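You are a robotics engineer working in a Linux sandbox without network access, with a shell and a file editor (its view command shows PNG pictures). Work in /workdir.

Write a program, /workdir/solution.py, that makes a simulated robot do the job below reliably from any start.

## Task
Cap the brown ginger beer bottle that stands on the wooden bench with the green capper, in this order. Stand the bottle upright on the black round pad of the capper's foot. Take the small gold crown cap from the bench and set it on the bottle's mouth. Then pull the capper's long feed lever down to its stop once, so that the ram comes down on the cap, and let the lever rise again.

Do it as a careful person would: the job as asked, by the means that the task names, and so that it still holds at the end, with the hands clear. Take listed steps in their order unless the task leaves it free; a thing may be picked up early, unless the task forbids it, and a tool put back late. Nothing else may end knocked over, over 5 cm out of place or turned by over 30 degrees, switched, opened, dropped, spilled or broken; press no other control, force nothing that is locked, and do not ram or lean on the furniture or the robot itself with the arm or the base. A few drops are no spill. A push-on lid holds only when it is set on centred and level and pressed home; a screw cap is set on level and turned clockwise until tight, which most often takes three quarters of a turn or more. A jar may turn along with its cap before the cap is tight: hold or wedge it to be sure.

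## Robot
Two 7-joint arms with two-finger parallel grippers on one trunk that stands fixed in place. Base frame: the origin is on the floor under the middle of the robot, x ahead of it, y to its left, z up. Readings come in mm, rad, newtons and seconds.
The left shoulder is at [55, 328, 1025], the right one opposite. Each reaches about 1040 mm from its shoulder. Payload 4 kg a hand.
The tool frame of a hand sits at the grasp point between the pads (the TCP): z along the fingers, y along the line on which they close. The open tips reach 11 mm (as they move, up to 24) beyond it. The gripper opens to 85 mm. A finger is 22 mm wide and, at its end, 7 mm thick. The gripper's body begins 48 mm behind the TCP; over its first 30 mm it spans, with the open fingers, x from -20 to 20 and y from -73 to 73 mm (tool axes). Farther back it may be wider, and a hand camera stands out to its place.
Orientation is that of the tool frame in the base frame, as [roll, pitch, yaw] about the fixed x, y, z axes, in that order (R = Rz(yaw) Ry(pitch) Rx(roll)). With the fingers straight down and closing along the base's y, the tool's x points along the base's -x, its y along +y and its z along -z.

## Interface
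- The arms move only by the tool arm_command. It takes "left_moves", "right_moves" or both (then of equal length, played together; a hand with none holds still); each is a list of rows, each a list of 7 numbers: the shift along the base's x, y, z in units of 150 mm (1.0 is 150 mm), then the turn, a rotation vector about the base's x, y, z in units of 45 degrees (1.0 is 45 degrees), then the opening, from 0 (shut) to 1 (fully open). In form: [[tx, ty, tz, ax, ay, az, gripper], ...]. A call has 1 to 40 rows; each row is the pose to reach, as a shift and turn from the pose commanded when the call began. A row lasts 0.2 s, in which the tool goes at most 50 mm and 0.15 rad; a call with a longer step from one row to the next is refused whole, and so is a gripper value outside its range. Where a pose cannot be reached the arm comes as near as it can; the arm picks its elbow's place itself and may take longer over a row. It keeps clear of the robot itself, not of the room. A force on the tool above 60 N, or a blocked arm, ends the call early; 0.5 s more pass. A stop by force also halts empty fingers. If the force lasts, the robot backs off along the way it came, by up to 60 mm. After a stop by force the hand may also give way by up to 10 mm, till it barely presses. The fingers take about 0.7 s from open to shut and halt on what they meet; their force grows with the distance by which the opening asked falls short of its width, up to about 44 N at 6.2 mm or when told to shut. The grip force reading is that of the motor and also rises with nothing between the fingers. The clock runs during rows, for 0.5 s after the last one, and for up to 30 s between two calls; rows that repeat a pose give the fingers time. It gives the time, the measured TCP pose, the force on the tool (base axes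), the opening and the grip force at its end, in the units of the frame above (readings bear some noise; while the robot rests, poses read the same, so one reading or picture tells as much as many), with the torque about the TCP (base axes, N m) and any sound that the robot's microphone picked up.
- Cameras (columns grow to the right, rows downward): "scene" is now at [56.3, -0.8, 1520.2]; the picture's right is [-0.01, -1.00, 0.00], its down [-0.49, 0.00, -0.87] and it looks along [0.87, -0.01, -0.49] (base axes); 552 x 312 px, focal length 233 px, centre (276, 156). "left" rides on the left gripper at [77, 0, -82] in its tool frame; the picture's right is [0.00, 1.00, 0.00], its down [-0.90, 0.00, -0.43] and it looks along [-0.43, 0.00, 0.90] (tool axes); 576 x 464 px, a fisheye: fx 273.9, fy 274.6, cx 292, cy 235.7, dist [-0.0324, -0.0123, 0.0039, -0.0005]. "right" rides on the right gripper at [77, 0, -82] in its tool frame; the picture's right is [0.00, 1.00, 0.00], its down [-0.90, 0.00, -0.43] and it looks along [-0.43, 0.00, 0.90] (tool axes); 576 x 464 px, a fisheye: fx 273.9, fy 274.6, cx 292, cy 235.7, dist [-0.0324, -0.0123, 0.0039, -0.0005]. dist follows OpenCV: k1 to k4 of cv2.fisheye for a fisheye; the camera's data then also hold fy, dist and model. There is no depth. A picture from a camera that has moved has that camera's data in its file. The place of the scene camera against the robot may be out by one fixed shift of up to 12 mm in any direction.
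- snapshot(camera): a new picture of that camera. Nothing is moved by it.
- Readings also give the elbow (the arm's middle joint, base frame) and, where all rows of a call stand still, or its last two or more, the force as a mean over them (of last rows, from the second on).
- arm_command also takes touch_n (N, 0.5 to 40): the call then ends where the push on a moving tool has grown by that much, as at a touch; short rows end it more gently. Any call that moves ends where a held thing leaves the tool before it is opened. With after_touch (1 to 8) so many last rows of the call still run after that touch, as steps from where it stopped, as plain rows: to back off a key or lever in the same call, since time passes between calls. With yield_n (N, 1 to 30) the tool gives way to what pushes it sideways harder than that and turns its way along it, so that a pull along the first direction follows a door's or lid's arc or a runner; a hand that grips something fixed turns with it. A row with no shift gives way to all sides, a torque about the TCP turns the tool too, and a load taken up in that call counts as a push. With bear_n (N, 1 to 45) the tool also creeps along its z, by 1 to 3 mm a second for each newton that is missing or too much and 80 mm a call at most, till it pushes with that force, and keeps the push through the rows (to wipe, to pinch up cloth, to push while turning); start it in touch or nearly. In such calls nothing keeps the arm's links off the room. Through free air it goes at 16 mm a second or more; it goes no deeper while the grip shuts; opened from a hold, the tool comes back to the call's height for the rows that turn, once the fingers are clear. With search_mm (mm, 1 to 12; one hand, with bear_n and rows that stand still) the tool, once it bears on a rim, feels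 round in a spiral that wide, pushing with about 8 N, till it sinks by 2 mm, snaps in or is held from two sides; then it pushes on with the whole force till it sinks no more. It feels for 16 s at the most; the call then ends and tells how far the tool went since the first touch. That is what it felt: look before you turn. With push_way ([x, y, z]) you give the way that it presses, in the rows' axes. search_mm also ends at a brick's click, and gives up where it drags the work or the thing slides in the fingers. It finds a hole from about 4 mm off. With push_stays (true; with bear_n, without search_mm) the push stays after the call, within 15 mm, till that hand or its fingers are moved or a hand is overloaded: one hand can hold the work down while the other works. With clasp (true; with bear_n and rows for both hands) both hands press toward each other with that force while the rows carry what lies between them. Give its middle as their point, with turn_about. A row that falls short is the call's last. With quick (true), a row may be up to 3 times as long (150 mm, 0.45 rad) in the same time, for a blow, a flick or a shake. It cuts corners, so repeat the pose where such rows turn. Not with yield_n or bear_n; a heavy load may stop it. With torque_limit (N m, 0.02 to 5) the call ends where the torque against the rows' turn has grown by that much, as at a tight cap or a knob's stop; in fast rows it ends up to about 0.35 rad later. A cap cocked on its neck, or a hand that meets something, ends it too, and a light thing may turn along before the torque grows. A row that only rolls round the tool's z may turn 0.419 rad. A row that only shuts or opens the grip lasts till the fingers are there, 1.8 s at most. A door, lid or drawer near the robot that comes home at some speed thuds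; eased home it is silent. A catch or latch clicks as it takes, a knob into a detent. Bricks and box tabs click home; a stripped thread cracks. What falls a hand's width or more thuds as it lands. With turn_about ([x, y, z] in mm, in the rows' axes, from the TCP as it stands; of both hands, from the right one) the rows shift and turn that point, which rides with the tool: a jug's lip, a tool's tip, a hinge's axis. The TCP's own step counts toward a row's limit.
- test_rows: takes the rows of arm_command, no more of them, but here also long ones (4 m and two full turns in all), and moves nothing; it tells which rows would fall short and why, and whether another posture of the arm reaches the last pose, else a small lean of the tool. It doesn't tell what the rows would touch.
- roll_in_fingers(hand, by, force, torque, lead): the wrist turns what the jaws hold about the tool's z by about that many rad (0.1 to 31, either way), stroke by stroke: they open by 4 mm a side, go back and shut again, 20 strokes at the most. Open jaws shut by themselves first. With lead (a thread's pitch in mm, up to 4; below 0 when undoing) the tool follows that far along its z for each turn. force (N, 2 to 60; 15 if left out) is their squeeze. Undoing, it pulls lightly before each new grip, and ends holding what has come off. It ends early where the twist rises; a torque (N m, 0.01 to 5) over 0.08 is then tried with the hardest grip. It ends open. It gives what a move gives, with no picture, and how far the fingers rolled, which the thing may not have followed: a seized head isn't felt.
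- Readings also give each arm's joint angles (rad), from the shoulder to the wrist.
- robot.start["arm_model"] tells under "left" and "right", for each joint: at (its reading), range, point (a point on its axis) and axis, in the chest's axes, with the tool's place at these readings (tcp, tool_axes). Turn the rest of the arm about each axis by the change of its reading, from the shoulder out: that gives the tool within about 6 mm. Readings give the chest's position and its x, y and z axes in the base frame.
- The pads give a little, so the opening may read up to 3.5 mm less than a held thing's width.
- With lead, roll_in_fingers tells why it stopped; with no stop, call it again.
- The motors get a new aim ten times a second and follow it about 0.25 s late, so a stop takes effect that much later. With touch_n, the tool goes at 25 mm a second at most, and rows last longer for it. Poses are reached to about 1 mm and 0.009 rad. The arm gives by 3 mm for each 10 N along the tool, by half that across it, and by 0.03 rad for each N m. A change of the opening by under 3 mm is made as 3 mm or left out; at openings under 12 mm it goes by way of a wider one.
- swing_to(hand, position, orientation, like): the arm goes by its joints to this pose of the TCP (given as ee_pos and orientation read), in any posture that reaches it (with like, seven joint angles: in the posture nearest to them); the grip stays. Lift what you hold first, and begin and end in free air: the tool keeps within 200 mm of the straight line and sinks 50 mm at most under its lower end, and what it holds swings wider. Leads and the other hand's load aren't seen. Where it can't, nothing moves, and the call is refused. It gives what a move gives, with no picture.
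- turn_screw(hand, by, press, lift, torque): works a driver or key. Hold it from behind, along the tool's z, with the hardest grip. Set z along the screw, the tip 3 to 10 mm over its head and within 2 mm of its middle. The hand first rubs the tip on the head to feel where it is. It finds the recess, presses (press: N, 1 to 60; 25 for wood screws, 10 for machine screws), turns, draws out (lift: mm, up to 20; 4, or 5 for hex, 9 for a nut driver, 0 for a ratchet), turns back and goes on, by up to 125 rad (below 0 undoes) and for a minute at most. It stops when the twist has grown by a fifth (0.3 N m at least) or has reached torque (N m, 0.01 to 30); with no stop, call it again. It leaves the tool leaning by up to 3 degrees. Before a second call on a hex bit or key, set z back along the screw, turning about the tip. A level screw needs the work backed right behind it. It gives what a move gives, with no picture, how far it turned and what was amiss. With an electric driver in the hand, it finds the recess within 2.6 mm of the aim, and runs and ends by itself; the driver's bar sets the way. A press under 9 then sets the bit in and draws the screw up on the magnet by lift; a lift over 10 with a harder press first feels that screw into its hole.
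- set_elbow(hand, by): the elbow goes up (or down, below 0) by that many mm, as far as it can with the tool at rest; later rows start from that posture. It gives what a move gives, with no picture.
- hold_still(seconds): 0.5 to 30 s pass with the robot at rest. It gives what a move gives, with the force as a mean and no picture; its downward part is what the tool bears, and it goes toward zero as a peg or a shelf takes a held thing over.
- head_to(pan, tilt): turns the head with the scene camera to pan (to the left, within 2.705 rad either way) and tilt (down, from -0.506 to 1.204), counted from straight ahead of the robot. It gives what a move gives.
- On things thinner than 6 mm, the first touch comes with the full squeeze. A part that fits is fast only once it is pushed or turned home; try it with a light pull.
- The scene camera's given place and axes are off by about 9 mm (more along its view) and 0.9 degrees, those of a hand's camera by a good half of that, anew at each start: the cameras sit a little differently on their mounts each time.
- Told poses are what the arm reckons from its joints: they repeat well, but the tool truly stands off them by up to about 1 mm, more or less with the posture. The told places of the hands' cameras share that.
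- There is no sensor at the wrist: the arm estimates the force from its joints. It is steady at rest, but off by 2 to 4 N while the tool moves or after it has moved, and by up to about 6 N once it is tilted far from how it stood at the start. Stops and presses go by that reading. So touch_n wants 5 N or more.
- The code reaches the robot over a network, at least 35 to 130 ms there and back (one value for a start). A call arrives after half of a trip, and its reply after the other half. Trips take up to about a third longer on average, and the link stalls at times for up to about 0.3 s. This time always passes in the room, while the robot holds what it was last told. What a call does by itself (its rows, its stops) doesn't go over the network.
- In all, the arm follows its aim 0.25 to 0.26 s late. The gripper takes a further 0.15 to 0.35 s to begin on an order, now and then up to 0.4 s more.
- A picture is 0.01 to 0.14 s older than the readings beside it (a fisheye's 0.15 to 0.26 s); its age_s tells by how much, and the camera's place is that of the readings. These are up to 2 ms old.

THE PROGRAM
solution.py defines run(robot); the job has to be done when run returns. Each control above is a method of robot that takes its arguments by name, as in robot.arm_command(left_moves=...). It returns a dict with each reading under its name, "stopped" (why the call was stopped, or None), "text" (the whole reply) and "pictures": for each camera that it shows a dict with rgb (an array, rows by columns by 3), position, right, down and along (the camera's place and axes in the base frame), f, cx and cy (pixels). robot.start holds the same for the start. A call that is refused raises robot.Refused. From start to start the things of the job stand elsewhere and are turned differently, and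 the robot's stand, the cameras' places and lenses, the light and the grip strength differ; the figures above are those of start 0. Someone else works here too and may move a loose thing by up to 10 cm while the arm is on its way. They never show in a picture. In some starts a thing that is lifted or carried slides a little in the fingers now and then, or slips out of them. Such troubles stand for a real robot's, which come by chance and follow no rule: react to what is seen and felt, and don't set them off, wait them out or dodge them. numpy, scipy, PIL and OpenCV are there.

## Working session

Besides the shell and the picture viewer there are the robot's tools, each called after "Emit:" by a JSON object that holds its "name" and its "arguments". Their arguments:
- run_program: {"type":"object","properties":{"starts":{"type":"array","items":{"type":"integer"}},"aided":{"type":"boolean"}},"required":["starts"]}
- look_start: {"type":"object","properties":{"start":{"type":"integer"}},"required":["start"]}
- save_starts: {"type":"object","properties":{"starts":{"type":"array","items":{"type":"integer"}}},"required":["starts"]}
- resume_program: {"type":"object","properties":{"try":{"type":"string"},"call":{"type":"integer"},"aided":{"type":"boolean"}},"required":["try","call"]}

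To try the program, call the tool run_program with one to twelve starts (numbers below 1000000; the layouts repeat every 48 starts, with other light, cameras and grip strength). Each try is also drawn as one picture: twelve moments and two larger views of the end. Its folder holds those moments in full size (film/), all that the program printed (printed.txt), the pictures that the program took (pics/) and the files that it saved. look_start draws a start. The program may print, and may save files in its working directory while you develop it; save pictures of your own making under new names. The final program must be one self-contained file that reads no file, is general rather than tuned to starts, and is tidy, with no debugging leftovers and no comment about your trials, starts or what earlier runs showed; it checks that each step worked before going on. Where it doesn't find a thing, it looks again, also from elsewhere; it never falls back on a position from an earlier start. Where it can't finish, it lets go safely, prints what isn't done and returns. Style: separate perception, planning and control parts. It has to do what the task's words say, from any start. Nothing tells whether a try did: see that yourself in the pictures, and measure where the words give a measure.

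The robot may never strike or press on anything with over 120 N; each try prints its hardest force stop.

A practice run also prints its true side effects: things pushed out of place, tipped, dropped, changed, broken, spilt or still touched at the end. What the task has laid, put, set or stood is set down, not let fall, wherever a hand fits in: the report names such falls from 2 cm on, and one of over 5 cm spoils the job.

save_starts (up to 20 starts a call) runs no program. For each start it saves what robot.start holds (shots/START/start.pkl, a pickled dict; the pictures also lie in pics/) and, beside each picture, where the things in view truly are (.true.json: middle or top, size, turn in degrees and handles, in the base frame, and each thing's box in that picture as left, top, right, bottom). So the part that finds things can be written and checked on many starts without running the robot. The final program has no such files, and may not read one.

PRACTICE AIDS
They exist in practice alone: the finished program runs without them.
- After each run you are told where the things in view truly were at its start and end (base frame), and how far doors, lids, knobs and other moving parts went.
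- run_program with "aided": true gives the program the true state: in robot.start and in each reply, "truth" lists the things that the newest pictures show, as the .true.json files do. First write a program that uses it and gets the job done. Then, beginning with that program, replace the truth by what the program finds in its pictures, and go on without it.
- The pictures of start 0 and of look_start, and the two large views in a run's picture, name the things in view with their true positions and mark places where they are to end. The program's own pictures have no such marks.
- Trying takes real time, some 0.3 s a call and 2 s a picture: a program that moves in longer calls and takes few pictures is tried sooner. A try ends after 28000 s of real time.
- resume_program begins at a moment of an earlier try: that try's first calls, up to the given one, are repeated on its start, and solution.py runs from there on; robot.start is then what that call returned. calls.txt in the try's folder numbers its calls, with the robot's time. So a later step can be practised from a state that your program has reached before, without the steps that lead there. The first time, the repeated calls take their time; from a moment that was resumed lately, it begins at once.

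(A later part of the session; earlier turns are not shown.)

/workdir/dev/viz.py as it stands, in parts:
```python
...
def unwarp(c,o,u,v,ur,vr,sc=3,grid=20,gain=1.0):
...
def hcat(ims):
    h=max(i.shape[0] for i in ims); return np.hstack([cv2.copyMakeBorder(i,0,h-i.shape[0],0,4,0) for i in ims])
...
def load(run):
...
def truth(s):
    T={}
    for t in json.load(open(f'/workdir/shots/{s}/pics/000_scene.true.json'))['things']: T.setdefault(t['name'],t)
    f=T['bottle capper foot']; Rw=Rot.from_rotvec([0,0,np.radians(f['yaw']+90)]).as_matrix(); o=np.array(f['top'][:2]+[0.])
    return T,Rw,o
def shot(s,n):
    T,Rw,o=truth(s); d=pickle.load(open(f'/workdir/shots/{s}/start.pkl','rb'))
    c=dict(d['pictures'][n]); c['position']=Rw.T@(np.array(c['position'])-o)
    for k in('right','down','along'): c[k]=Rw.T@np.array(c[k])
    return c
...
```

View /workdir/pics/a.png

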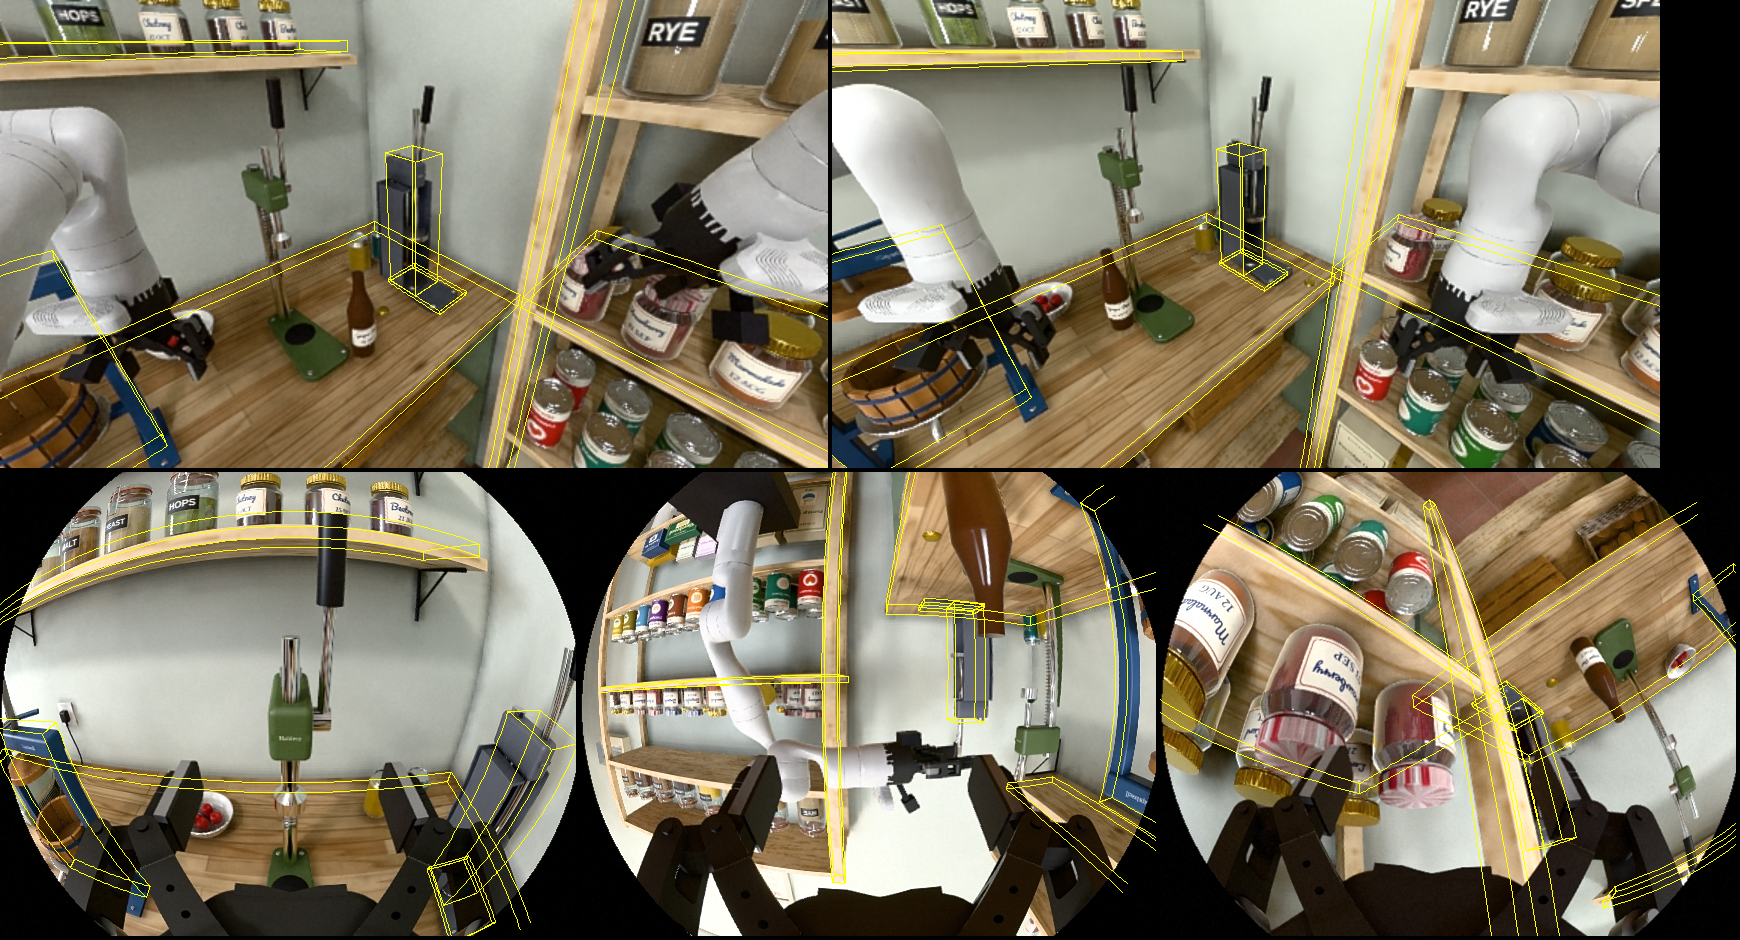

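```bash
cd /workdir/dev; cat > kin.py <<'E'
import numpy as np
from scipy.spatial.transform import Rotation as Rot
def skew(a): return np.array([[0,-a[2],a[1]],[a[2],0,-a[0]],[-a[1],a[0],0]])
class Arm:
    def __init__(s,m,chest):
        s.at=np.array(m['at']);s.P=np.array(m['point'])+chest;A=np.array(m['axis']);s.A=A/np.linalg.norm(A,axis=1)[:,None]
        s.t=np.array(m['tcp'])+chest;s.X=np.array(m['tool_axes']).T;s.lim=np.array(m['range'])
    def fk(s,q):
        R=np.eye(3);t=np.zeros(3);P=[];A=[]
        for i in range(7):
            P.append(R@s.P[i]+t);A.append(R@s.A[i])
            r=Rot.from_rotvec(s.A[i]*(q[i]-s.at[i])).as_matrix()
            t=t+R@(s.P[i]-r@s.P[i]);R=R@r
        p=R@s.t+t;P=np.array(P);A=np.array(A)
        return p,R@s.X,np.vstack([np.cross(A,p-P).T,A.T]),P
    def ik(s,q,p,R,n=30):
        q=np.array(q,float)
        for _ in range(n):
            a,B,J,_P=s.fk(q);e=np.r_[(p-a)/300,Rot.from_matrix(R@B.T).as_rotvec()];J[:3]/=300
            if np.abs(e).max()<1e-5:break
            d=J.T@np.linalg.solve(J@J.T+1e-4*np.eye(6),e);q+=d*min(1,0.3/np.abs(d).max())
        return q
E
python3 - <<'E'
from kin import *
import pickle
np.set_printoptions(precision=3,suppress=True,linewidth=150)
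d=pickle.load(open('../shots/10/start.pkl','rb'))
Rw,o,log=pickle.load(open('../runs/004_start10/log.pkl','rb'))
arms={h:Arm(d['arm_model'][h],np.array(d['chest position'])) for h in('left','right')}
last=d
for tag,r in log:
    if tag!='move':continue
    for h in arms:
        q0=np.array(last[h+'_joint angles']);q1=np.array(r[h+'_joint angles'])
        if np.abs(q1-q0).max()<0.02: continue
        p0,R0,_,_=arms[h].fk(q0);p1,R1,_,P1=arms[h].fk(q1);w=Rot.from_matrix(R1@R0.T).as_rotvec()
        q=q0
        for k in np.linspace(0,1,40): q=arms[h].ik(q,p0+k*(p1-p0),Rot.from_rotvec(k*w).as_matrix()@R0)
        print(h,'fkerr',p1-r[h+'_ee_pos'],'\n  from',q0,'\n  real',q1,'\n  pinv',q,'elbow diff',np.linalg.norm(arms[h].fk(q)[3][3]-P1[3]).round())
    last=r
E
```

```text
right fkerr [-0.011  0.702 -0.112] 
  from [-1.915 -0.382 -1.332  1.567 -0.377  1.66  -2.574] 
  real [-1.883 -0.342 -1.264  1.365 -0.346  1.864 -2.604] 
  pinv [-1.878 -0.335 -1.27   1.365 -0.34   1.861 -2.613] elbow diff 3.0
right fkerr [-0.381 -0.064  0.175] 
  from [-1.883 -0.342 -1.264  1.365 -0.346  1.864 -2.604] 
  real [-2.152 -0.182 -1.833  1.283 -0.178  1.808 -1.302] 
  pinv [-2.164 -0.175 -1.857  1.283 -0.17   1.806 -1.312] elbow diff 3.0
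right fkerr [-0.219 -0.575 -0.092] 
  from [-2.152 -0.182 -1.833  1.283 -0.178  1.808 -1.302] 
  real [-2.337 -0.119 -2.122  1.288 -0.106  1.789  0.187] 
  pinv [-2.331 -0.12  -2.114  1.288 -0.108  1.789  0.189] elbow diff 1.0
right fkerr [-0.681 -0.458 -0.165] 
  from [-2.337 -0.119 -2.122  1.288 -0.106  1.789  0.187] 
  real [-2.512  0.531 -2.789  2.189  0.808  0.525 -0.74 ] 
  pinv [-2.529  0.529 -2.795  2.189  0.79   0.517 -0.722] elbow diff 4.0
right fkerr [-0.07  -0.085  0.096] 
  from [-2.512  0.531 -2.789  2.189  0.808  0.525 -0.74 ] 
  real [-1.611  0.731 -2.592  2.18   1.337  1.194 -1.267] 
  pinv [-2.517  0.525 -2.797  2.186  0.814  0.533 -0.74 ] elbow diff 233.0
right fkerr [-0.182  0.422 -0.36 ] 
  from [-1.611  0.731 -2.592  2.18   1.337  1.194 -1.267] 
  real [-1.48   0.698 -2.32   2.168  2.1    1.012 -1.651] 
  pinv [-1.478  0.699 -2.32   2.168  2.1    1.014 -1.65 ] elbow diff 1.0
right fkerr [ 0.304 -1.209 -0.89 ] 
  from [-1.48   0.698 -2.32   2.168  2.1    1.012 -1.651] 
  real [-1.401  0.464 -2.272  2.225  2.028  1.211 -1.859] 
  pinv [-1.425  0.454 -2.279  2.225  2.028  1.192 -1.867] elbow diff 6.0
left fkerr [-0.787 -0.248 -0.216] 
  from [-1.857 -0.258 -1.454  1.566 -0.255  1.607 -2.742] 
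  real [-1.792 -0.361 -1.431  1.107 -0.405  2.053 -2.964] 
  pinv [-1.788 -0.342 -1.465  1.107 -0.383  2.043 -2.99 ] elbow diff 8.0
left fkerr [ 0.245 -0.074  0.107] 
  from [-1.792 -0.361 -1.431  1.107 -0.405  2.053 -2.964] 
  real [-0.723  0.087 -0.661  1.963 -1.182  1.457 -1.122] 
  pinv [-0.753  0.09  -0.695  1.962 -1.179  1.453 -1.124] elbow diff 1.0
right fkerr [ 0.018 -0.138  0.074] 
  from [-1.405  0.463 -2.269  2.224  2.021  1.218 -1.861] 
  real [-1.318  0.475 -2.222  2.297  2.079  1.272 -1.946] 
  pinv [-1.373  0.449 -2.237  2.297  2.082  1.227 -1.968] elbow diff 16.0
right fkerr [-0.157  0.353  0.015] 
  from [-1.318  0.475 -2.222  2.297  2.079  1.272 -1.946] 
  real [-0.977  0.559 -2.152  2.457  2.072  1.559 -3.063] 
  pinv [-1.052  0.513 -2.16   2.457  2.08   1.484 -3.097] elbow diff 26.0
```

```bash
cd /workdir/dev; python3 - <<'E'
from viz import *
C=load('004_start10')
ims=[]
def side(c,b):
    d=np.array([b[0],b[1],0])-c['position']*[1,1,0]; d/=np.linalg.norm(d)
    return unwarp(c,[b[0],b[1],905],[d[1],-d[0],0],[0,0,1],(-50,50),(-20,240),3.5,10,0.8)
ims.append(side(C[4],(-230,286)))
ims.append(side(C[0],(-230,286)))
ims.append(side(shot(13,'scene'),(-177,209)))
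ims.append(side(shot(0,'right'),(-128,-87)))
ims.append(unwarp(shot(21,'right'),[-152,28,910],[0,-1,0],[1,0,0],(-25,25),(-25,25),7,5))
cv2.imwrite('../pics/a.png',hcat(ims))
E
```

```text
(no output)
```

View /workdir/pics/a.png

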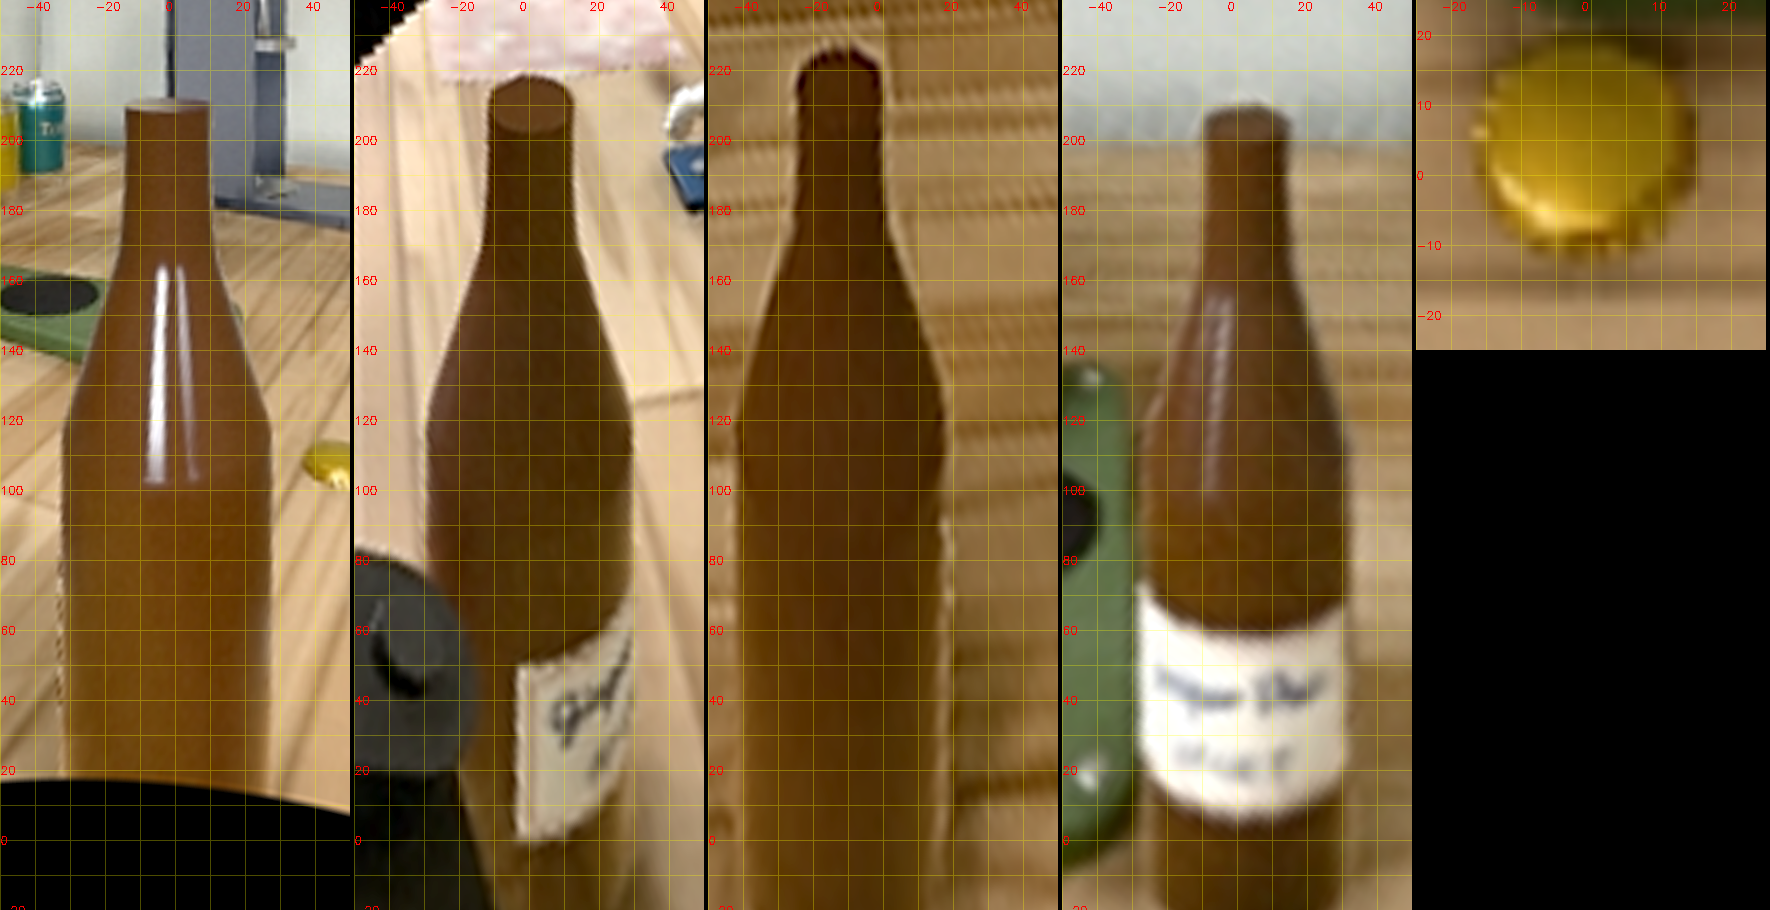

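```bash
mkdir -p /workdir/src; cd /workdir/src; cat > a_head.py <<'E'
"""Cap a bottle with the bench capper: bottle on the pad, cap on the bottle, pull the lever.

Parts: geometry, models (robot and workshop), perception, planning, control, the job.
Lengths are in mm. The "site" frame hangs on the capper: its origin is on the floor under
the pad, x points to the capper's column, y to the left and z up.
"""
import itertools
from dataclasses import dataclass

import cv2
import numpy as np
from scipy import ndimage
from scipy.spatial.transform import Rotation

HANDS = ("left", "right")
UP = np.array([0.0, 0.0, 1.0])

BENCH_Z = 905.0
FOOT_Z = 921.0
PAD_Z = 923.0
PAD_RADIUS = 34.0
BOTTLE_HEIGHT = 212.0
BOTTLE_RADIUS = 30.0
MOUTH_RADIUS = 12.2
CAP_RADIUS = 16.0
CAP_HEIGHT = 7.0
CAP_DEPTH = 6.0
LEVER_PIVOT = np.array([18.0, -33.0, 1277.0])
LEVER_REST = np.radians(8.0)
LEVER_STROKE = np.radians(85.0)
LEVER_GRIP = 165.0
FULL_OPENING = 85.0


class Setback(Exception):
    """A step did not work; it may be tried again."""


# ======================================================================== geometry

def turn(rotvec):
    return Rotation.from_rotvec(rotvec).as_matrix()


def rotvec(matrix):
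    return Rotation.from_matrix(matrix).as_rotvec()


def unit(v):
    v = np.asarray(v, float)
    return v / np.linalg.norm(v, axis=-1, keepdims=True)


def heading(azimuth):
    return np.array([np.cos(azimuth), np.sin(azimuth), 0.0])


def attitude(azimuth, pitch):
    """Tool axes with the fingers dipping by pitch, closing level, the camera on top."""
    along = np.cos(pitch) * heading(azimuth) - np.sin(pitch) * UP
    top = np.sin(pitch) * heading(azimuth) + np.cos(pitch) * UP
    return np.column_stack([top, np.cross(along, top), along])


@dataclass
class Pose:
    p: np.ndarray
    R: np.ndarray

    def shifted(self, by):
        return Pose(self.p + by, self.R)

    def apply(self, local):
        return self.p + np.asarray(local, float) @ self.R.T

    def local(self, points):
        return (np.asarray(points, float) - self.p) @ self.R

    def carry(self, pose):
        """A pose given in this frame, in the frame that holds this one."""
        return Pose(self.apply(pose.p), self.R @ pose.R)

    def toward(self, other, part):
        return Pose(self.p + part * (other.p - self.p),
                    turn(part * rotvec(other.R @ self.R.T)) @ self.R)

    def gap(self, other):
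        return np.linalg.norm(other.p - self.p), np.linalg.norm(rotvec(other.R @ self.R.T))


def placed(local, point, R):
    """The tool pose with axes R that puts a point of the tool frame on the given point."""
    return Pose(np.asarray(point, float) - R @ np.asarray(local, float), R)


def interpolate(poses, step, turn_step):
    """The poses after the first, with more in between so that no step is longer than given."""
    out = []
    for a, b in zip(poses, poses[1:]):
        length, angle = a.gap(b)
        n = max(1, int(np.ceil(max(length / step, angle / turn_step))))
        out += [a.toward(b, k / n) for k in range(1, n + 1)]
    return out


E
cat > b_model.py <<'E'
# ======================================================================== models

def block(x, y, z):
    """An obstacle: middle, half sizes and corner radius."""
    return [np.mean(x), np.mean(y), np.mean(z), np.ptp(x) / 2, np.ptp(y) / 2, np.ptp(z) / 2, 0.0]


def post(x, y, radius, z):
    return [x, y, np.mean(z), 0.0, 0.0, np.ptp(z) / 2, radius]


# The fixed furniture of the workshop, in the site frame.
WORKSHOP = {
    "bench": [block((-282, 345), (-505, 1800), (0, BENCH_Z))],
    "walls": [block((338, 600), (-900, 2000), (0, 2600)), block((-2000, 600), (-800, -498), (0, 2600)),
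              block((115, 345), (-310, 1400), (1474, 1900)), block((200, 345), (-270, -230), (1360, 1480))],
    "rack": [block((-464, -416), (-500, -178), (0, 1820)), block((-1600, -420), (-500, -182), (0, 1162)),
             block((-1600, -420), (-500, -206), (1160, 1262)), block((-1600, -420), (-500, -182), (1456, 1820))],
    "fruit press": [block((-56, -24), (289, 531), (905, 1293)), block((-114, 32), (281, 329), (905, 915)),
                    block((-114, 32), (491, 539), (905, 915)), post(-40, 410, 90, (980, 1262)),
                    block((-160, -40), (398, 422), (960, 1020)), post(-40, 410, 12, (1290, 1445)),
                    block((-130, 10), (365, 455), (1285, 1360))],
    "can crusher": [block((-84, 48), (-390, -290), (905, 1285)), block((-177, 48), (-398, -282), (905, 921)),
                    block((-66, -5), (-390, -325), (1280, 1450))],
    "stock": [post(179, 200, 73, (905, 955)), block((180, 280), (-350, -175), (905, 1035)),
              post(106, 800, 112, (905, 1095)), block((-10, 340), (930, 1800), (905, 1120))],
    "foot": [block((-137, 0), (-55, 55), (905, PAD_Z)), block((0, 106), (-45, 45), (905, PAD_Z))],
    "column": [block((46, 104), (-12, 12), (905, 1320))],
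    "head": [block((-22, 94), (-22, 22), (1243, 1308)), post(0, 0, 9, (1185, 1367)),
             block((6, 30), (-42, -20), (1265, 1290))],
    "bell": [post(0, 0, 18, (1162, 1190))],
    "lever": [block((-2, 22), (-39, -27), (1277, 1395)), block((-22, 14), (-45, -21), (1390, 1478))],
}

# Spheres (x, y, z, radius) that cover the hand behind its fingers, in the tool frame.
PALM = np.array(
    [(0, 0, -76, 29), (0, 0, -118, 41), (0, 0, -152, 41), (0, 0, -190, 41), (0, 0, -228, 41),
     (0, 0, -268, 50), (76, 0, -101, 22), (50, 0, -118, 12), (65, 0, -150, 22)]
    + [(x, side * y, z, r) for side in (-1, 1) for x, y, z, r in
       [(0, 24, -70, 23), (0, 54, -68, 20), (-43, 6, -95, 15), (-43, 6, -114, 15), (65, 27, -150, 22)]], float)
UPPER_ARM = np.array([(0.0, 75), (0.18, 62), (0.35, 52), (0.5, 52), (0.67, 56), (0.84, 66), (1.0, 72)])
FOREARM = np.array([(0.2, 60), (0.4, 48), (0.6, 43), (0.8, 50), (1.0, 59)])
ARM_SPHERES = len(UPPER_ARM) + len(FOREARM)
FINGERTIP_SPHERES = 6


def finger_reach(opening):
    """How far the fingertips stand beyond the TCP; they swing forward as they close."""
    return np.sqrt(57.15 ** 2 - (opening / 2 - 5.1) ** 2) - 32.2


def hand_spheres(opening):
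    tip, y = finger_reach(opening), opening / 2
    knuckles = [(0, y + 12, tip - 43, 16), (0, 0.5 * y + 32, tip - 64, 19), (0, 0.6 * y + 6, tip - 58, 20)]
    tips = [(-5, y + 4, tip - 6, 7.5), (5, y + 4, tip - 6, 7.5), (0, y + 5, tip - 22, 11)]
    both = [(x, side * y, z, r) for part in (knuckles, tips) for x, y, z, r in part for side in (-1, 1)]
    return np.vstack([PALM, both])


class Arm:
    """Kinematics of one arm, for many postures at once."""

    def __init__(self, model, chest):
        self.at = np.array(model["at"])
        self.points = chest.apply(model["point"])
        self.axes = unit(model["axis"]) @ chest.R.T
        self.tcp = chest.apply(model["tcp"])
        self.tool = chest.R @ Rotation.from_matrix(np.array(model["tool_axes"]).T).as_matrix()
        self.low, self.high = np.array(model["range"]).T
        self.cross = np.array([np.cross(np.eye(3), a) for a in self.axes])

    def forward(self, q):
        """TCP, tool axes, joint points and joint axes for postures q (n by 7)."""
        q = np.atleast_2d(q) - self.at
        R, t = np.broadcast_to(np.eye(3), (len(q), 3, 3)), np.zeros((len(q), 3))
        points, axes = [], []
        for i, K in enumerate(self.cross):
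            points.append(R @ self.points[i] + t)
            axes.append(R @ self.axes[i])
            angle = q[:, i, None, None]
            R = R @ (np.eye(3) + np.sin(angle) * K + (1 - np.cos(angle)) * (K @ K))
            t = points[-1] - R @ self.points[i]
        return R @ self.tcp + t, R @ self.tool, np.stack(points, 1), np.stack(axes, 1)

    def pose(self, q):
        p, R, _, _ = self.forward(q)
        return Pose(p[0], R[0])

    def solve(self, q, p, R, rounds):
        """Least joint motion from q to the poses, as the arm's own controller takes it."""
        q = np.array(q, float)
        for k in range(rounds + 1):
            tcp, tool, points, axes = self.forward(q)
            error = np.hstack([(p - tcp) / 300, rotvec(R @ tool.transpose(0, 2, 1))])
            if k == rounds:
                return q, np.abs(error).max(1) < 0.003
            Jt = np.concatenate([np.cross(axes, tcp[:, None] - points) / 300, axes], 2)
            step = (Jt @ np.linalg.solve(Jt.transpose(0, 2, 1) @ Jt + 2e-4 * np.eye(6), error[..., None]))[..., 0]
            q += step * np.minimum(1, 0.5 / (np.abs(step).max(1, keepdims=True) + 1e-9))

    def leeway(self, q):
        return np.minimum(q - self.low, self.high - q).min(-1)

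    def spheres(self, q, opening):
        """Middles (n, m, 3) and radii (m) of the spheres that cover the arm and its hand."""
        tcp, tool, points, _ = self.forward(q)
        shoulder, elbow, wrist = points[:, 1, None], points[:, 3, None], points[:, 5, None]
        hand = hand_spheres(opening)
        middles = np.concatenate([shoulder + UPPER_ARM[:, :1] * (elbow - shoulder),
                                  elbow + FOREARM[:, :1] * (wrist - elbow),
                                  tcp[:, None] + hand[:, :3] @ tool.transpose(0, 2, 1)], 1)
        return middles, np.concatenate([UPPER_ARM[:, 1], FOREARM[:, 1], hand[:, 3]])


def distance_to(points, obstacles):
    """Signed distance from points (..., 3) to the nearest of the obstacles."""
    x, y, z = (np.ascontiguousarray(points[..., k], np.float32) for k in range(3))
    nearest = np.full(x.shape, 1e4, np.float32)
    for cx, cy, cz, hx, hy, hz, radius in np.array(obstacles, np.float32).reshape(-1, 7):
        dx, dy, dz = np.abs(x - cx) - hx, np.abs(y - cy) - hy, np.abs(z - cz) - hz
        level = np.sqrt(np.maximum(dx, 0) ** 2 + np.maximum(dy, 0) ** 2) + np.minimum(np.maximum(dx, dy), 0) - radius
        d = np.sqrt(np.maximum(level, 0) ** 2 + np.maximum(dz, 0) ** 2) + np.minimum(np.maximum(level, dz), 0)
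        np.minimum(nearest, d, out=nearest)
    return nearest


def bottle_blocks(foot):
    x, y, z = foot
    return [post(x, y, BOTTLE_RADIUS, (z, z + 135)), post(x, y, 24, (z + 135, z + 160)),
            post(x, y, 16, (z + 160, z + BOTTLE_HEIGHT + 2))]


class Space:
    """The room that one arm has, among the furniture, the rest of the robot and the bottle.

    Obstacles named in `close` are those that the hand has to work at: its fingertips may
    meet them, and the rest of the hand counts as clear of them with less room to spare.
    """

    CLOSE_ALLOWANCE = 20.0
    ROBOT_MARGIN = 15.0

    def __init__(self, arm, site, obstacles, others, opening, close=()):
        self.arm, self.site, self.opening, self.others = arm, site, opening, others
        self.far = [b for name, blocks in obstacles.items() if name not in close for b in blocks]
        self.near = [b for name in close for b in obstacles.get(name, [])]
        x, y, z = arm.points[0]
        self.stand = [post(x, y, 52, (700, z + 150))]
        self.trunk = [block((-120, 200), (-430, 430), (0, 745)), post(60, -y, 52, (700, z + 150)),
                      post(0, 0, 60, (700, 1500)), post(30, 0, 85, (1440, 1580))]

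    def clearance(self, q):
        q = np.atleast_2d(q)
        return np.concatenate([self._clearance(q[k:k + 1500]) for k in range(0, len(q), 1500)] or [[]])

    def _clearance(self, q):
        middles, radii = self.arm.spheres(q, self.opening)
        local = self.site.local(middles)
        room = (distance_to(local, self.far) - radii).min(1)
        if self.near:
            gap = (distance_to(local, self.near) - radii)[:, :-FINGERTIP_SPHERES]
            gap[:, ARM_SPHERES:] += self.CLOSE_ALLOWANCE
            room = np.minimum(room, gap.min(1))
        outer = slice(ARM_SPHERES - 2, None)
        own = [(distance_to(middles[:, 2:], self.trunk) - radii[2:]).min(1),
               (distance_to(middles[:, outer], self.stand) - radii[outer]).min(1),
               self._apart(middles[:, outer], radii[outer], middles[:, :3], radii[:3])]
        if self.others is not None:
            own.append(self._apart(middles, radii, *self.others))
        return np.minimum(room, np.min(own, 0) - self.ROBOT_MARGIN)

    @staticmethod
    def _apart(a, a_radii, b, b_radii):
        square = (a * a).sum(2)[:, :, None] + (b * b).sum(2)[:, None] - 2 * a @ b.transpose(0, 2, 1)
        return (np.sqrt(np.maximum(square, 0)) - a_radii[:, None] - b_radii).min((1, 2))


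E
```

```text
(no output)
```

```bash
cd /workdir/src; cat > d_plan.py <<'E'
# ======================================================================== planning

GOOD_ROOM = 32.0
LEAST_ROOM = 4.0
LEAST_LEEWAY = 0.1

BOTTLE_GRIP_HEIGHT = 85.0
BOTTLE_IN_HAND = np.array([0.0, 0.0, 3.0])
BOTTLE_LIFT = 31.0
CAP_PITCH = np.radians(29.0)
CAP_OPENING = 48.0
CAP_LIFT = 32.0
CAP_NOSE_UP = np.radians(16.0)
CAP_STAND_OFF = 48.0
LEVER_OPENING = 60.0
LEVER_IN_HAND = np.array([0.0, 0.0, 4.0])


@dataclass
class Sketch:
    """One way to do a step: named key poses of the tool, and how little it is liked."""
    keys: dict
    cost: float
    choice: tuple


@dataclass
class Plan:
    hand: str
    sketch: Sketch
    posture: np.ndarray
    room: float
    score: float


def follow(arm, q, p, R, legs):
    """Track key poses (p, R: one row of keys for each posture) as the arm would.

    legs gives the number of samples and the space from each key to the next. Returns the
    rows that get through, their first postures, and their least room and joint leeway.
    """
    room, leeway = legs[0][1].clearance(q), arm.leeway(q)
    rows, first = np.arange(len(q)), q
    for k, (samples, space) in enumerate(legs):
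        twist = rotvec(R[:, k + 1] @ R[:, k].transpose(0, 2, 1))
        for part in np.arange(1, samples + 1) / samples:
            keep = (room > LEAST_ROOM) & (leeway > LEAST_LEEWAY)
            rows, q, room, leeway = rows[keep], q[keep], room[keep], leeway[keep]
            if not len(rows):
                return rows, first[rows], room, leeway
            aim = p[rows, k] + part * (p[rows, k + 1] - p[rows, k])
            after, reached = arm.solve(q, aim, turn(part * twist[rows]) @ R[rows, k], 3)
            reached &= np.abs(after - q).max(1) < 0.6
            q = after
            leeway = np.minimum(leeway, np.where(reached, np.minimum(arm.leeway(q), q[:, 3] - 0.3), 0))
            room = np.minimum(room, space.clearance(q))
    keep = (room > LEAST_ROOM) & (leeway > LEAST_LEEWAY)
    return rows[keep], first[rows[keep]], room[keep], leeway[keep]


def rank(hand, arm, sketches, legs, now, rng, seeds=10, stay=False):
    """Plans for the sketches, best first. With stay, they begin in the present posture."""
    if not sketches:
        return []
    p = np.array([[k.p for k in s.keys.values()] for s in sketches])
    R = np.array([[k.R for k in s.keys.values()] for s in sketches])
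    if stay:
        which, q = np.arange(len(p)), np.tile(now, (len(p), 1))
        q, reached = arm.solve(q, p[:, 0], R[:, 0], 12)
    else:
        wrists = np.linalg.norm(p - 310 * R[..., 2] - arm.points[1], axis=2)
        which = np.flatnonzero(((wrists > 245) & (wrists < 728)).all(1))
        if not len(which):
            return []
        which, q, reached = first_postures(arm, which, p[:, 0], R[:, 0], now, rng, seeds)
    which, q = which[reached], q[reached]
    if not len(which):
        return []
    rows, q, room, leeway = follow(arm, q, p[which], R[which], legs)
    which = which[rows]
    score = (np.minimum(room, GOOD_ROOM) + 50 * np.minimum(leeway, 0.3) - 1.2 * np.linalg.norm(q - now, axis=1)
             - np.array([sketches[i].cost for i in which]))
    return [Plan(hand, sketches[which[i]], q[i], room[i], score[i]) for i in np.argsort(-score)[:40]]


def first_postures(arm, which, p, R, now, rng, seeds):
    """Postures for the first poses; sketches that begin alike share theirs."""
    tags = np.round(np.hstack([p[which], 100 * R[which].reshape(-1, 9)]))
    _, leaders, group = np.unique(tags, axis=0, return_index=True, return_inverse=True)
    leaders = np.repeat(which[leaders], 3 * seeds)
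    q = rng.uniform(arm.low + 0.3, arm.high - 0.3, (len(leaders), 7))
    q[:, 1] *= 0.6
    q[::3 * seeds] = now
    q, reached = arm.solve(q, p[leaders], R[leaders], 25)
    q = (q + np.pi) % (2 * np.pi) - np.pi
    elbow_up = arm.forward(q)[2][:, 3, 2] > arm.points[1, 2] - 60
    good = (reached & elbow_up & (arm.leeway(q) > LEAST_LEEWAY)).reshape(-1, 3 * seeds)
    picks = [(i, g * 3 * seeds + k) for i, g in zip(which, group.ravel()) for k in np.flatnonzero(good[g])[:seeds]]
    picks = np.array(picks, int).reshape(-1, 2)
    return picks[:, 0], q[picks[:, 1]], np.ones(len(picks), bool)


class JointPath:
    """A path in joint space that keeps a margin, which may narrow toward its two ends."""

    def __init__(self, space, start, goal, margin):
        self.space, self.margin = space, margin
        self.ends = np.array([start, goal])
        self.end_room = space.clearance(self.ends) - 1.5

    def free_part(self, a, b):
        """The part of the straight way from a to b that is free."""
        n = max(1, int(np.ceil(np.abs(b - a).max() / 0.035)))
        q = a + np.arange(1, n + 1)[:, None] / n * (b - a)
        from_ends = np.linalg.norm(q[:, None] - self.ends, axis=2)
        needed = np.minimum(self.margin, (self.end_room + 45 * from_ends).min(1))
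        blocked = np.flatnonzero(self.space.clearance(q) < needed)
        return blocked[0] / n if len(blocked) else 1.0

    def search(self, rng, rounds=500):
        start, goal = self.ends
        if self.free_part(start, goal) == 1:
            return [start, goal]
        arm = self.space.arm
        trees = [([start], [-1]), ([goal], [-1])]
        for k in range(rounds):
            aim = rng.uniform(arm.low + 0.15, arm.high - 0.15)
            aim[1] *= 0.6
            if rng.random() < 0.5:
                near = start + rng.random() * (goal - start) + rng.normal(0, 0.6, 7)
                aim = np.clip(near, arm.low + 0.15, arm.high - 0.15)
            if self._grow(trees[k % 2], aim, 1.0) is None:
                continue
            if self._grow(trees[1 - k % 2], trees[k % 2][0][-1], np.inf):
                halves = [self._branch(tree) for tree in trees]
                return self._shorten(halves[0][::-1] + halves[1][1:], rng)
        return None

    def _grow(self, tree, aim, reach):
        """Grow toward aim: None if nothing was added, else whether aim was reached."""
        nodes, parents = tree
        distance = np.linalg.norm(np.array(nodes) - aim, axis=1)
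        i = int(np.argmin(distance))
        end = nodes[i] + min(1.0, reach / max(distance[i], 1e-9)) * (aim - nodes[i])
        part = self.free_part(nodes[i], end)
        if part < 1 and part * min(reach, distance[i]) < 0.08:
            return None
        nodes.append(nodes[i] + (part if part == 1 else 0.8 * part) * (end - nodes[i]))
        parents.append(i)
        return part == 1

    @staticmethod
    def _branch(tree):
        nodes, parents = tree
        i, out = len(nodes) - 1, []
        while i >= 0:
            out.append(nodes[i])
            i = parents[i]
        return out

    def _shorten(self, path, rng):
        for _ in range(50):
            if len(path) < 3:
                break
            i, j = np.sort(rng.choice(len(path) - 1, 2, replace=False))
            a = path[i] + rng.random() * (path[i + 1] - path[i])
            b = path[j] + rng.random() * (path[j + 1] - path[j])
            if self.free_part(a, b) == 1:
                path = path[:i + 1] + [a, b] + path[j + 1:]
        out, i = [path[0]], 0
        while i < len(path) - 1:
            i = next(j for j in range(len(path) - 1, i, -1) if j == i + 1 or self.free_part(path[i], path[j]) == 1)
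            out.append(path[i])
        return out


def joint_path(space, start, goal, rng):
    for margin in (40.0, 20.0):
        path = JointPath(space, start, goal, margin).search(rng)
        if path:
            return path
    return None


def swing_stops(arm, path):
    """Stops along a joint path, close enough for the tool to stay near the line between them."""
    def split(a, b):
        parts = np.linspace(0, 1, 13)[:, None]
        tcp = arm.forward(a + parts * (b - a))[0]
        stray = np.linalg.norm(tcp - (tcp[0] + parts * (tcp[-1] - tcp[0])), axis=1).max()
        sink = min(tcp[0, 2], tcp[-1, 2]) - tcp[:, 2].min()
        if stray < 120 and sink < 25 and np.abs(b - a).max() < 2.0:
            return [b]
        return split(a, (a + b) / 2) + split((a + b) / 2, b)
    return [q for a, b in zip(path, path[1:]) for q in split(a, b)]


def cap_in_hand():
    """Where the middle of the cap's lower rim is to lie in the tool frame."""
    corner = np.array([-11.0, 0.0, finger_reach(2 * CAP_RADIUS)])
    return corner + attitude(0.0, CAP_PITCH).T @ np.array([-3.0, 0.0, -0.5])


def lever_frame(angle):
    """The lever's grip, pulled down by angle: x out along the lever, z against the pull."""
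    lean = LEVER_REST + angle
    out = np.array([-np.sin(lean), 0.0, np.cos(lean)])
    back = np.array([np.cos(lean), 0.0, np.sin(lean)])
    return Pose(LEVER_PIVOT + LEVER_GRIP * out, np.column_stack([out, np.cross(back, out), back]))


def bottle_keys(foot, choice):
    """Key poses (site frame) that take the bottle from where its foot stands to the pad."""
    take, put, pitch, draw = choice
    def held(point, azimuth):
        return placed(BOTTLE_IN_HAND, point + BOTTLE_GRIP_HEIGHT * UP, attitude(azimuth, pitch))
    high = BENCH_Z + BOTTLE_LIFT
    lifted = np.array([foot[0], foot[1], high])
    grip, stood = held(foot, take), held(PAD_Z * UP, put)
    return {"look": grip.shifted(-125 * heading(take) + 50 * UP),
            "near": grip.shifted(-62 * heading(take)),
            "grip": grip,
            "lifted": held(lifted, take),
            "drawn": held(lifted - draw * heading(take), take),
            "before": held(high * UP - 70 * heading(put), put),
            "over": held(high * UP, put),
            "stood": stood,
            "clear": stood.shifted(-100 * heading(put))}


def cap_keys(cap, choice):
    """Key poses (site frame) that take the cap from where it lies to the bottle's mouth."""
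    take, put, draw = choice
    local = cap_in_hand()
    grip = placed(local, cap, attitude(take, CAP_PITCH))
    lifted = grip.shifted((BENCH_Z + CAP_LIFT - cap[2]) * UP)
    mouth = (PAD_Z + BOTTLE_HEIGHT) * UP
    level, raised = attitude(put, CAP_PITCH), attitude(put, CAP_PITCH - CAP_NOSE_UP)
    seated = placed(local, mouth - CAP_DEPTH * UP, level)
    return {"look": grip.shifted(60 * UP - 25 * heading(take)),
            "grip": grip,
            "lifted": lifted,
            "drawn": lifted.shifted(-draw * heading(take) + 10 * UP),
            "below": placed(local, (BENCH_Z + CAP_LIFT + 20) * UP - 120 * heading(put), level),
            "facing": placed(local, mouth + 2 * UP - CAP_STAND_OFF * heading(put), raised),
            "over": placed(local, mouth + 2 * UP, raised),
            "seated": seated,
            "clear": seated.shifted(-90 * heading(put))}


def lever_hold(angle, choice):
    around, lean, roll = choice
    R = turn([around, 0, 0]) @ turn([0, lean, 0]) @ turn([0, 0, roll])
    return lever_frame(angle).carry(placed(LEVER_IN_HAND, np.zeros(3), R))


def lever_keys(choice):
    """Key poses (site frame) that take the lever's grip and pull it down."""
    grip = lever_hold(0.0, choice)
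    keys = {"look": grip.shifted(-85 * grip.R[:, 2]), "grip": grip}
    for k in range(1, 5):
        keys[f"pull {k}"] = lever_hold(k / 4 * LEVER_STROKE, choice)
    return keys


class Planner:
    """Chooses the hand, the way of taking hold and the posture for each step."""

    def __init__(self, arms, site):
        self.arms, self.site = arms, site
        self.postures = {}
        self.bottle = None
        self.rng = np.random.default_rng(0)

    def obstacles(self, without=()):
        found = {name: blocks for name, blocks in WORKSHOP.items() if name not in without}
        if self.bottle is not None and "bottle" not in without:
            found["bottle"] = bottle_blocks(self.site.local(self.bottle))
        return found

    def space(self, hand, opening, close=(), without=(), alone=False, extra=None):
        other = HANDS[1 - HANDS.index(hand)]
        others = None if alone else self.arms[other].spheres(self.postures[other], FULL_OPENING)
        return Space(self.arms[hand], self.site, {**self.obstacles(without), **(extra or {})}, others, opening, close)

    def sketch(self, keys, cost, choice):
        return Sketch({name: self.site.carry(pose) for name, pose in keys.items()}, cost, choice)

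    def rank(self, hand, sketches, legs, **how):
        return rank(hand, self.arms[hand], sketches, legs, self.postures[hand], self.rng, **how)

    def bottle_sketch(self, choice):
        keys = bottle_keys(self.site.local(self.bottle), choice)
        way = [keys[name].apply(BOTTLE_IN_HAND) for name in ("lifted", "drawn", "before", "over")]
        axis = np.concatenate([np.linspace(a, b, 12) for a, b in zip(way, way[1:])])
        tall = [b for name in ("fruit press", "can crusher", "column", "walls") for b in WORKSHOP[name]]
        room = min((distance_to(axis + rise * UP, tall) - BOTTLE_RADIUS).min() for rise in (-45, 0, 45))
        if room < LEAST_ROOM:
            return None
        take, put, _, draw = choice
        cost = max(0.0, 16 - room) + 3 * abs(put) + 2 * abs(take - put) + draw / 40
        return self.sketch(keys, cost, choice)

    def bottle_legs(self, hand, alone):
        free = self.space(hand, FULL_OPENING, alone=alone)
        around = self.space(hand, FULL_OPENING, without=("bottle",), alone=alone)
        holding = self.space(hand, 2 * BOTTLE_RADIUS, close=("bell",), without=("bottle",), alone=alone)
        leaving = self.space(hand, FULL_OPENING, close=("bell",), without=("bottle",), alone=alone)
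        return [(2, free), (2, around), (1, holding), (2, holding), (8, holding), (2, holding), (1, leaving),
                (2, leaving)]

    def bottle_plans(self, hand):
        choices = [(np.radians(take), np.radians(put), np.radians(pitch), draw)
                   for take in range(-135, 136, 15) for put in (-50, -25, 0, 25, 50)
                   for pitch in (12, 27) for draw in (0, 90) if abs(take - put) <= 90]
        sketches = [s for s in map(self.bottle_sketch, choices) if s]
        return self.rank(hand, sketches, self.bottle_legs(hand, True), seeds=6)

    def cap_sketch(self, cap, choice):
        take, put, draw = choice
        return self.sketch(cap_keys(self.site.local(cap), choice), 7 * abs(put) + 2 * abs(take - put) + draw / 40, choice)

    def cap_legs(self, hand, alone):
        low = self.space(hand, CAP_OPENING, close=("bench", "foot", "bottle"), alone=alone)
        carrying = self.space(hand, 2 * CAP_RADIUS, close=("bench", "foot"), alone=alone)
        capping = self.space(hand, 2 * CAP_RADIUS, close=("bottle", "bell", "head"), alone=alone)
        return [(2, low), (1, low), (3, carrying), (8, carrying), (5, capping), (2, capping), (2, capping), (2, capping)]

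    def cap_plans(self, hand, cap):
        choices = [(np.radians(take), np.radians(put), draw)
                   for take in range(-135, 136, 15) for put in (-50, -35, -20, 0, 20, 35)
                   for draw in (0, 110) if abs(take - put) <= 100]
        return self.rank(hand, [self.cap_sketch(cap, c) for c in choices], self.cap_legs(hand, True), seeds=8)

    def lever_sketch(self, choice):
        around, lean, _ = choice
        return self.sketch(lever_keys(choice), 5 * abs(np.cos(around)) + 4 * abs(lean), choice)

    def lever_legs(self, hand, alone):
        reaching = self.space(hand, LEVER_OPENING, without=("lever",), alone=alone)
        return [(2, reaching)] + 4 * [(3, self.space(hand, 24.0, without=("lever",), alone=alone))]

    def lever_plans(self, hand):
        choices = [(np.radians(around), np.radians(lean), roll) for around in range(-90, 91, 15)
                   for lean in (0, -20, -40, -55) for roll in (0.0, np.pi)]
        return self.rank(hand, [self.lever_sketch(c) for c in choices], self.lever_legs(hand, True), seeds=14)


E
cd ../dev; cat > feas.py <<'E'
import sys,time,pickle,json
exec(''.join(open(f'/workdir/src/{n}.py').read() for n in('a_head','b_model','d_plan')))
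import viz
np.set_printoptions(precision=2,suppress=True,linewidth=170)
def setup(s):
    d=pickle.load(open(f'/workdir/shots/{s}/start.pkl','rb')); T,Rw,o=viz.truth(s)
    chest=Pose(np.array(d['chest position']),np.eye(3))
    pl=Planner({h:Arm(d['arm_model'][h],chest) for h in HANDS},Pose(o,Rw))
    pl.postures={h:np.array(d[h+'_joint angles']) for h in HANDS}
    b=np.array(T['ginger beer bottle']['centre']);b[2]=905;pl.bottle=b
    c=np.array(T['crown cap']['centre']);c[2]=905
    return pl,c
def show(P):
    if not P: return '   none'
    p=P[0]; return f"sc {p.score:5.1f} room {p.room:4.1f} {[round(float(np.degrees(v))) if abs(v)<7 else v for v in p.sketch.choice]}"
if __name__=='__main__':
  for s in map(int,sys.argv[1:]):
    pl,c=setup(s);t=time.time()
    print(s,'bot',pl.site.local(pl.bottle)[:2].round(),'cap',pl.site.local(c)[:2].round(),'start clear',[pl.space(h,85).clearance(pl.postures[h]).round() for h in HANDS])
    print('   B',' | '.join(show(pl.bottle_plans(h)) for h in HANDS))
    pl.bottle=pl.site.apply([0,0,923])
    print('   C',' | '.join(show(pl.cap_plans(h,c)) for h in HANDS))
    print('   L',' | '.join(show(pl.lever_plans(h)) for h in HANDS),round(time.time()-t,1))
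E
OMP_NUM_THREADS=1 python3 feas.py 0 1 6 11 12 27 28 29 33
```

```text
0 bot [-128.  -87.] cap [ -64. -204.] start clear [array([24.]), array([11.])]
   B sc  39.8 room 33.5 [-45, 0, 27, 0] | sc  42.4 room 33.5 [-15, 0, 27, 0]
   C sc  36.3 room 26.6 [-30, 0, 0] | sc  36.6 room 26.6 [-30, 0, 0]
   L sc  40.5 room 32.0 [-90, -20, 0] | sc  17.2 room 20.5 [-30, 0, 180] 1.6
1 bot [-179.  271.] cap [ -28. -188.] start clear [array([53.]), array([19.])]
   B    none | sc   9.5 room  5.2 [90, 50, 27, 0]
   C sc  19.9 room 17.7 [-60, -20, 0] | sc  18.7 room 19.7 [-45, -35, 0]
   L sc  36.8 room 33.8 [-45, 0, 0] | sc  13.6 room  9.9 [-60, 0, 180] 1.3
6 bot [ 3. 76.] cap [-233. -385.] start clear [array([21.]), array([14.])]
   B sc  41.7 room 33.5 [0, 0, 27, 0] | sc  43.0 room 33.5 [0, 0, 27, 0]
   C sc  23.9 room 17.1 [-75, 0, 0] | sc  23.2 room 17.1 [-75, 0, 0]
   L sc  41.5 room 55.3 [-75, -20, 0] |    none 1.4
11 bot [  1. 243.] cap [-160. -239.] start clear [array([146.]), array([33.])]
   B    none | sc   9.7 room 12.1 [60, 25, 27, 0]
   C    none | sc  -2.9 room  7.1 [-105, -50, 110]
   L    none | sc  31.3 room 61.3 [-75, -20, 180] 1.1
12 bot [-202.  304.] cap [-160. -268.] start clear [array([54.]), array([20.])]
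   B    none | sc  13.0 room 16.3 [75, 25, 27, 0]
   C    none |    none
   L sc  39.6 room 37.3 [-60, 0, 0] | sc  21.0 room 23.9 [-45, -20, 180] 1.3
27 bot [-182.  267.] cap [-237. -260.] start clear [array([51.]), array([4.])]
   B sc  38.8 room 33.5 [0, 0, 27, 0] | sc  42.0 room 33.5 [30, 0, 27, 0]
   C sc  35.1 room 26.6 [-45, 0, 0] | sc  30.6 room 26.6 [-60, 0, 0]
   L sc  40.5 room 53.8 [-75, -20, 0] |    none 1.5
28 bot [-215.  286.] cap [  6. 110.] start clear [array([24.]), array([10.])]
   B sc  10.9 room  7.9 [45, 0, 27, 0] | sc  41.6 room 33.5 [75, 0, 27, 0]
   C sc  28.5 room 26.6 [-15, -20, 0] | sc  35.1 room 26.6 [0, 0, 110]
   L sc  43.5 room 46.5 [-90, -20, 180] | sc  13.7 room 14.3 [-30, 0, 180] 1.5
29 bot [-65. 157.] cap [ 25. -67.] start clear [array([24.]), array([11.])]
   B sc  43.7 room 33.8 [30, 0, 12, 0] | sc  41.1 room 33.8 [30, 0, 12, 0]
   C sc  10.4 room  4.9 [0, 0, 110] | sc  11.2 room  6.9 [30, 35, 0]
   L sc  43.1 room 49.8 [-90, -20, 180] | sc  22.9 room 21.4 [-30, 0, 180] 1.6
33 bot [-46. 122.] cap [ -21. -259.] start clear [array([43.]), array([11.])]
   B sc  44.0 room 33.5 [30, 0, 27, 0] | sc  42.5 room 33.5 [30, 0, 27, 0]
   C sc  11.7 room  5.2 [-75, 0, 0] |    none
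   L sc  42.6 room 61.3 [-75, -20, 180] |    none 1.4
```

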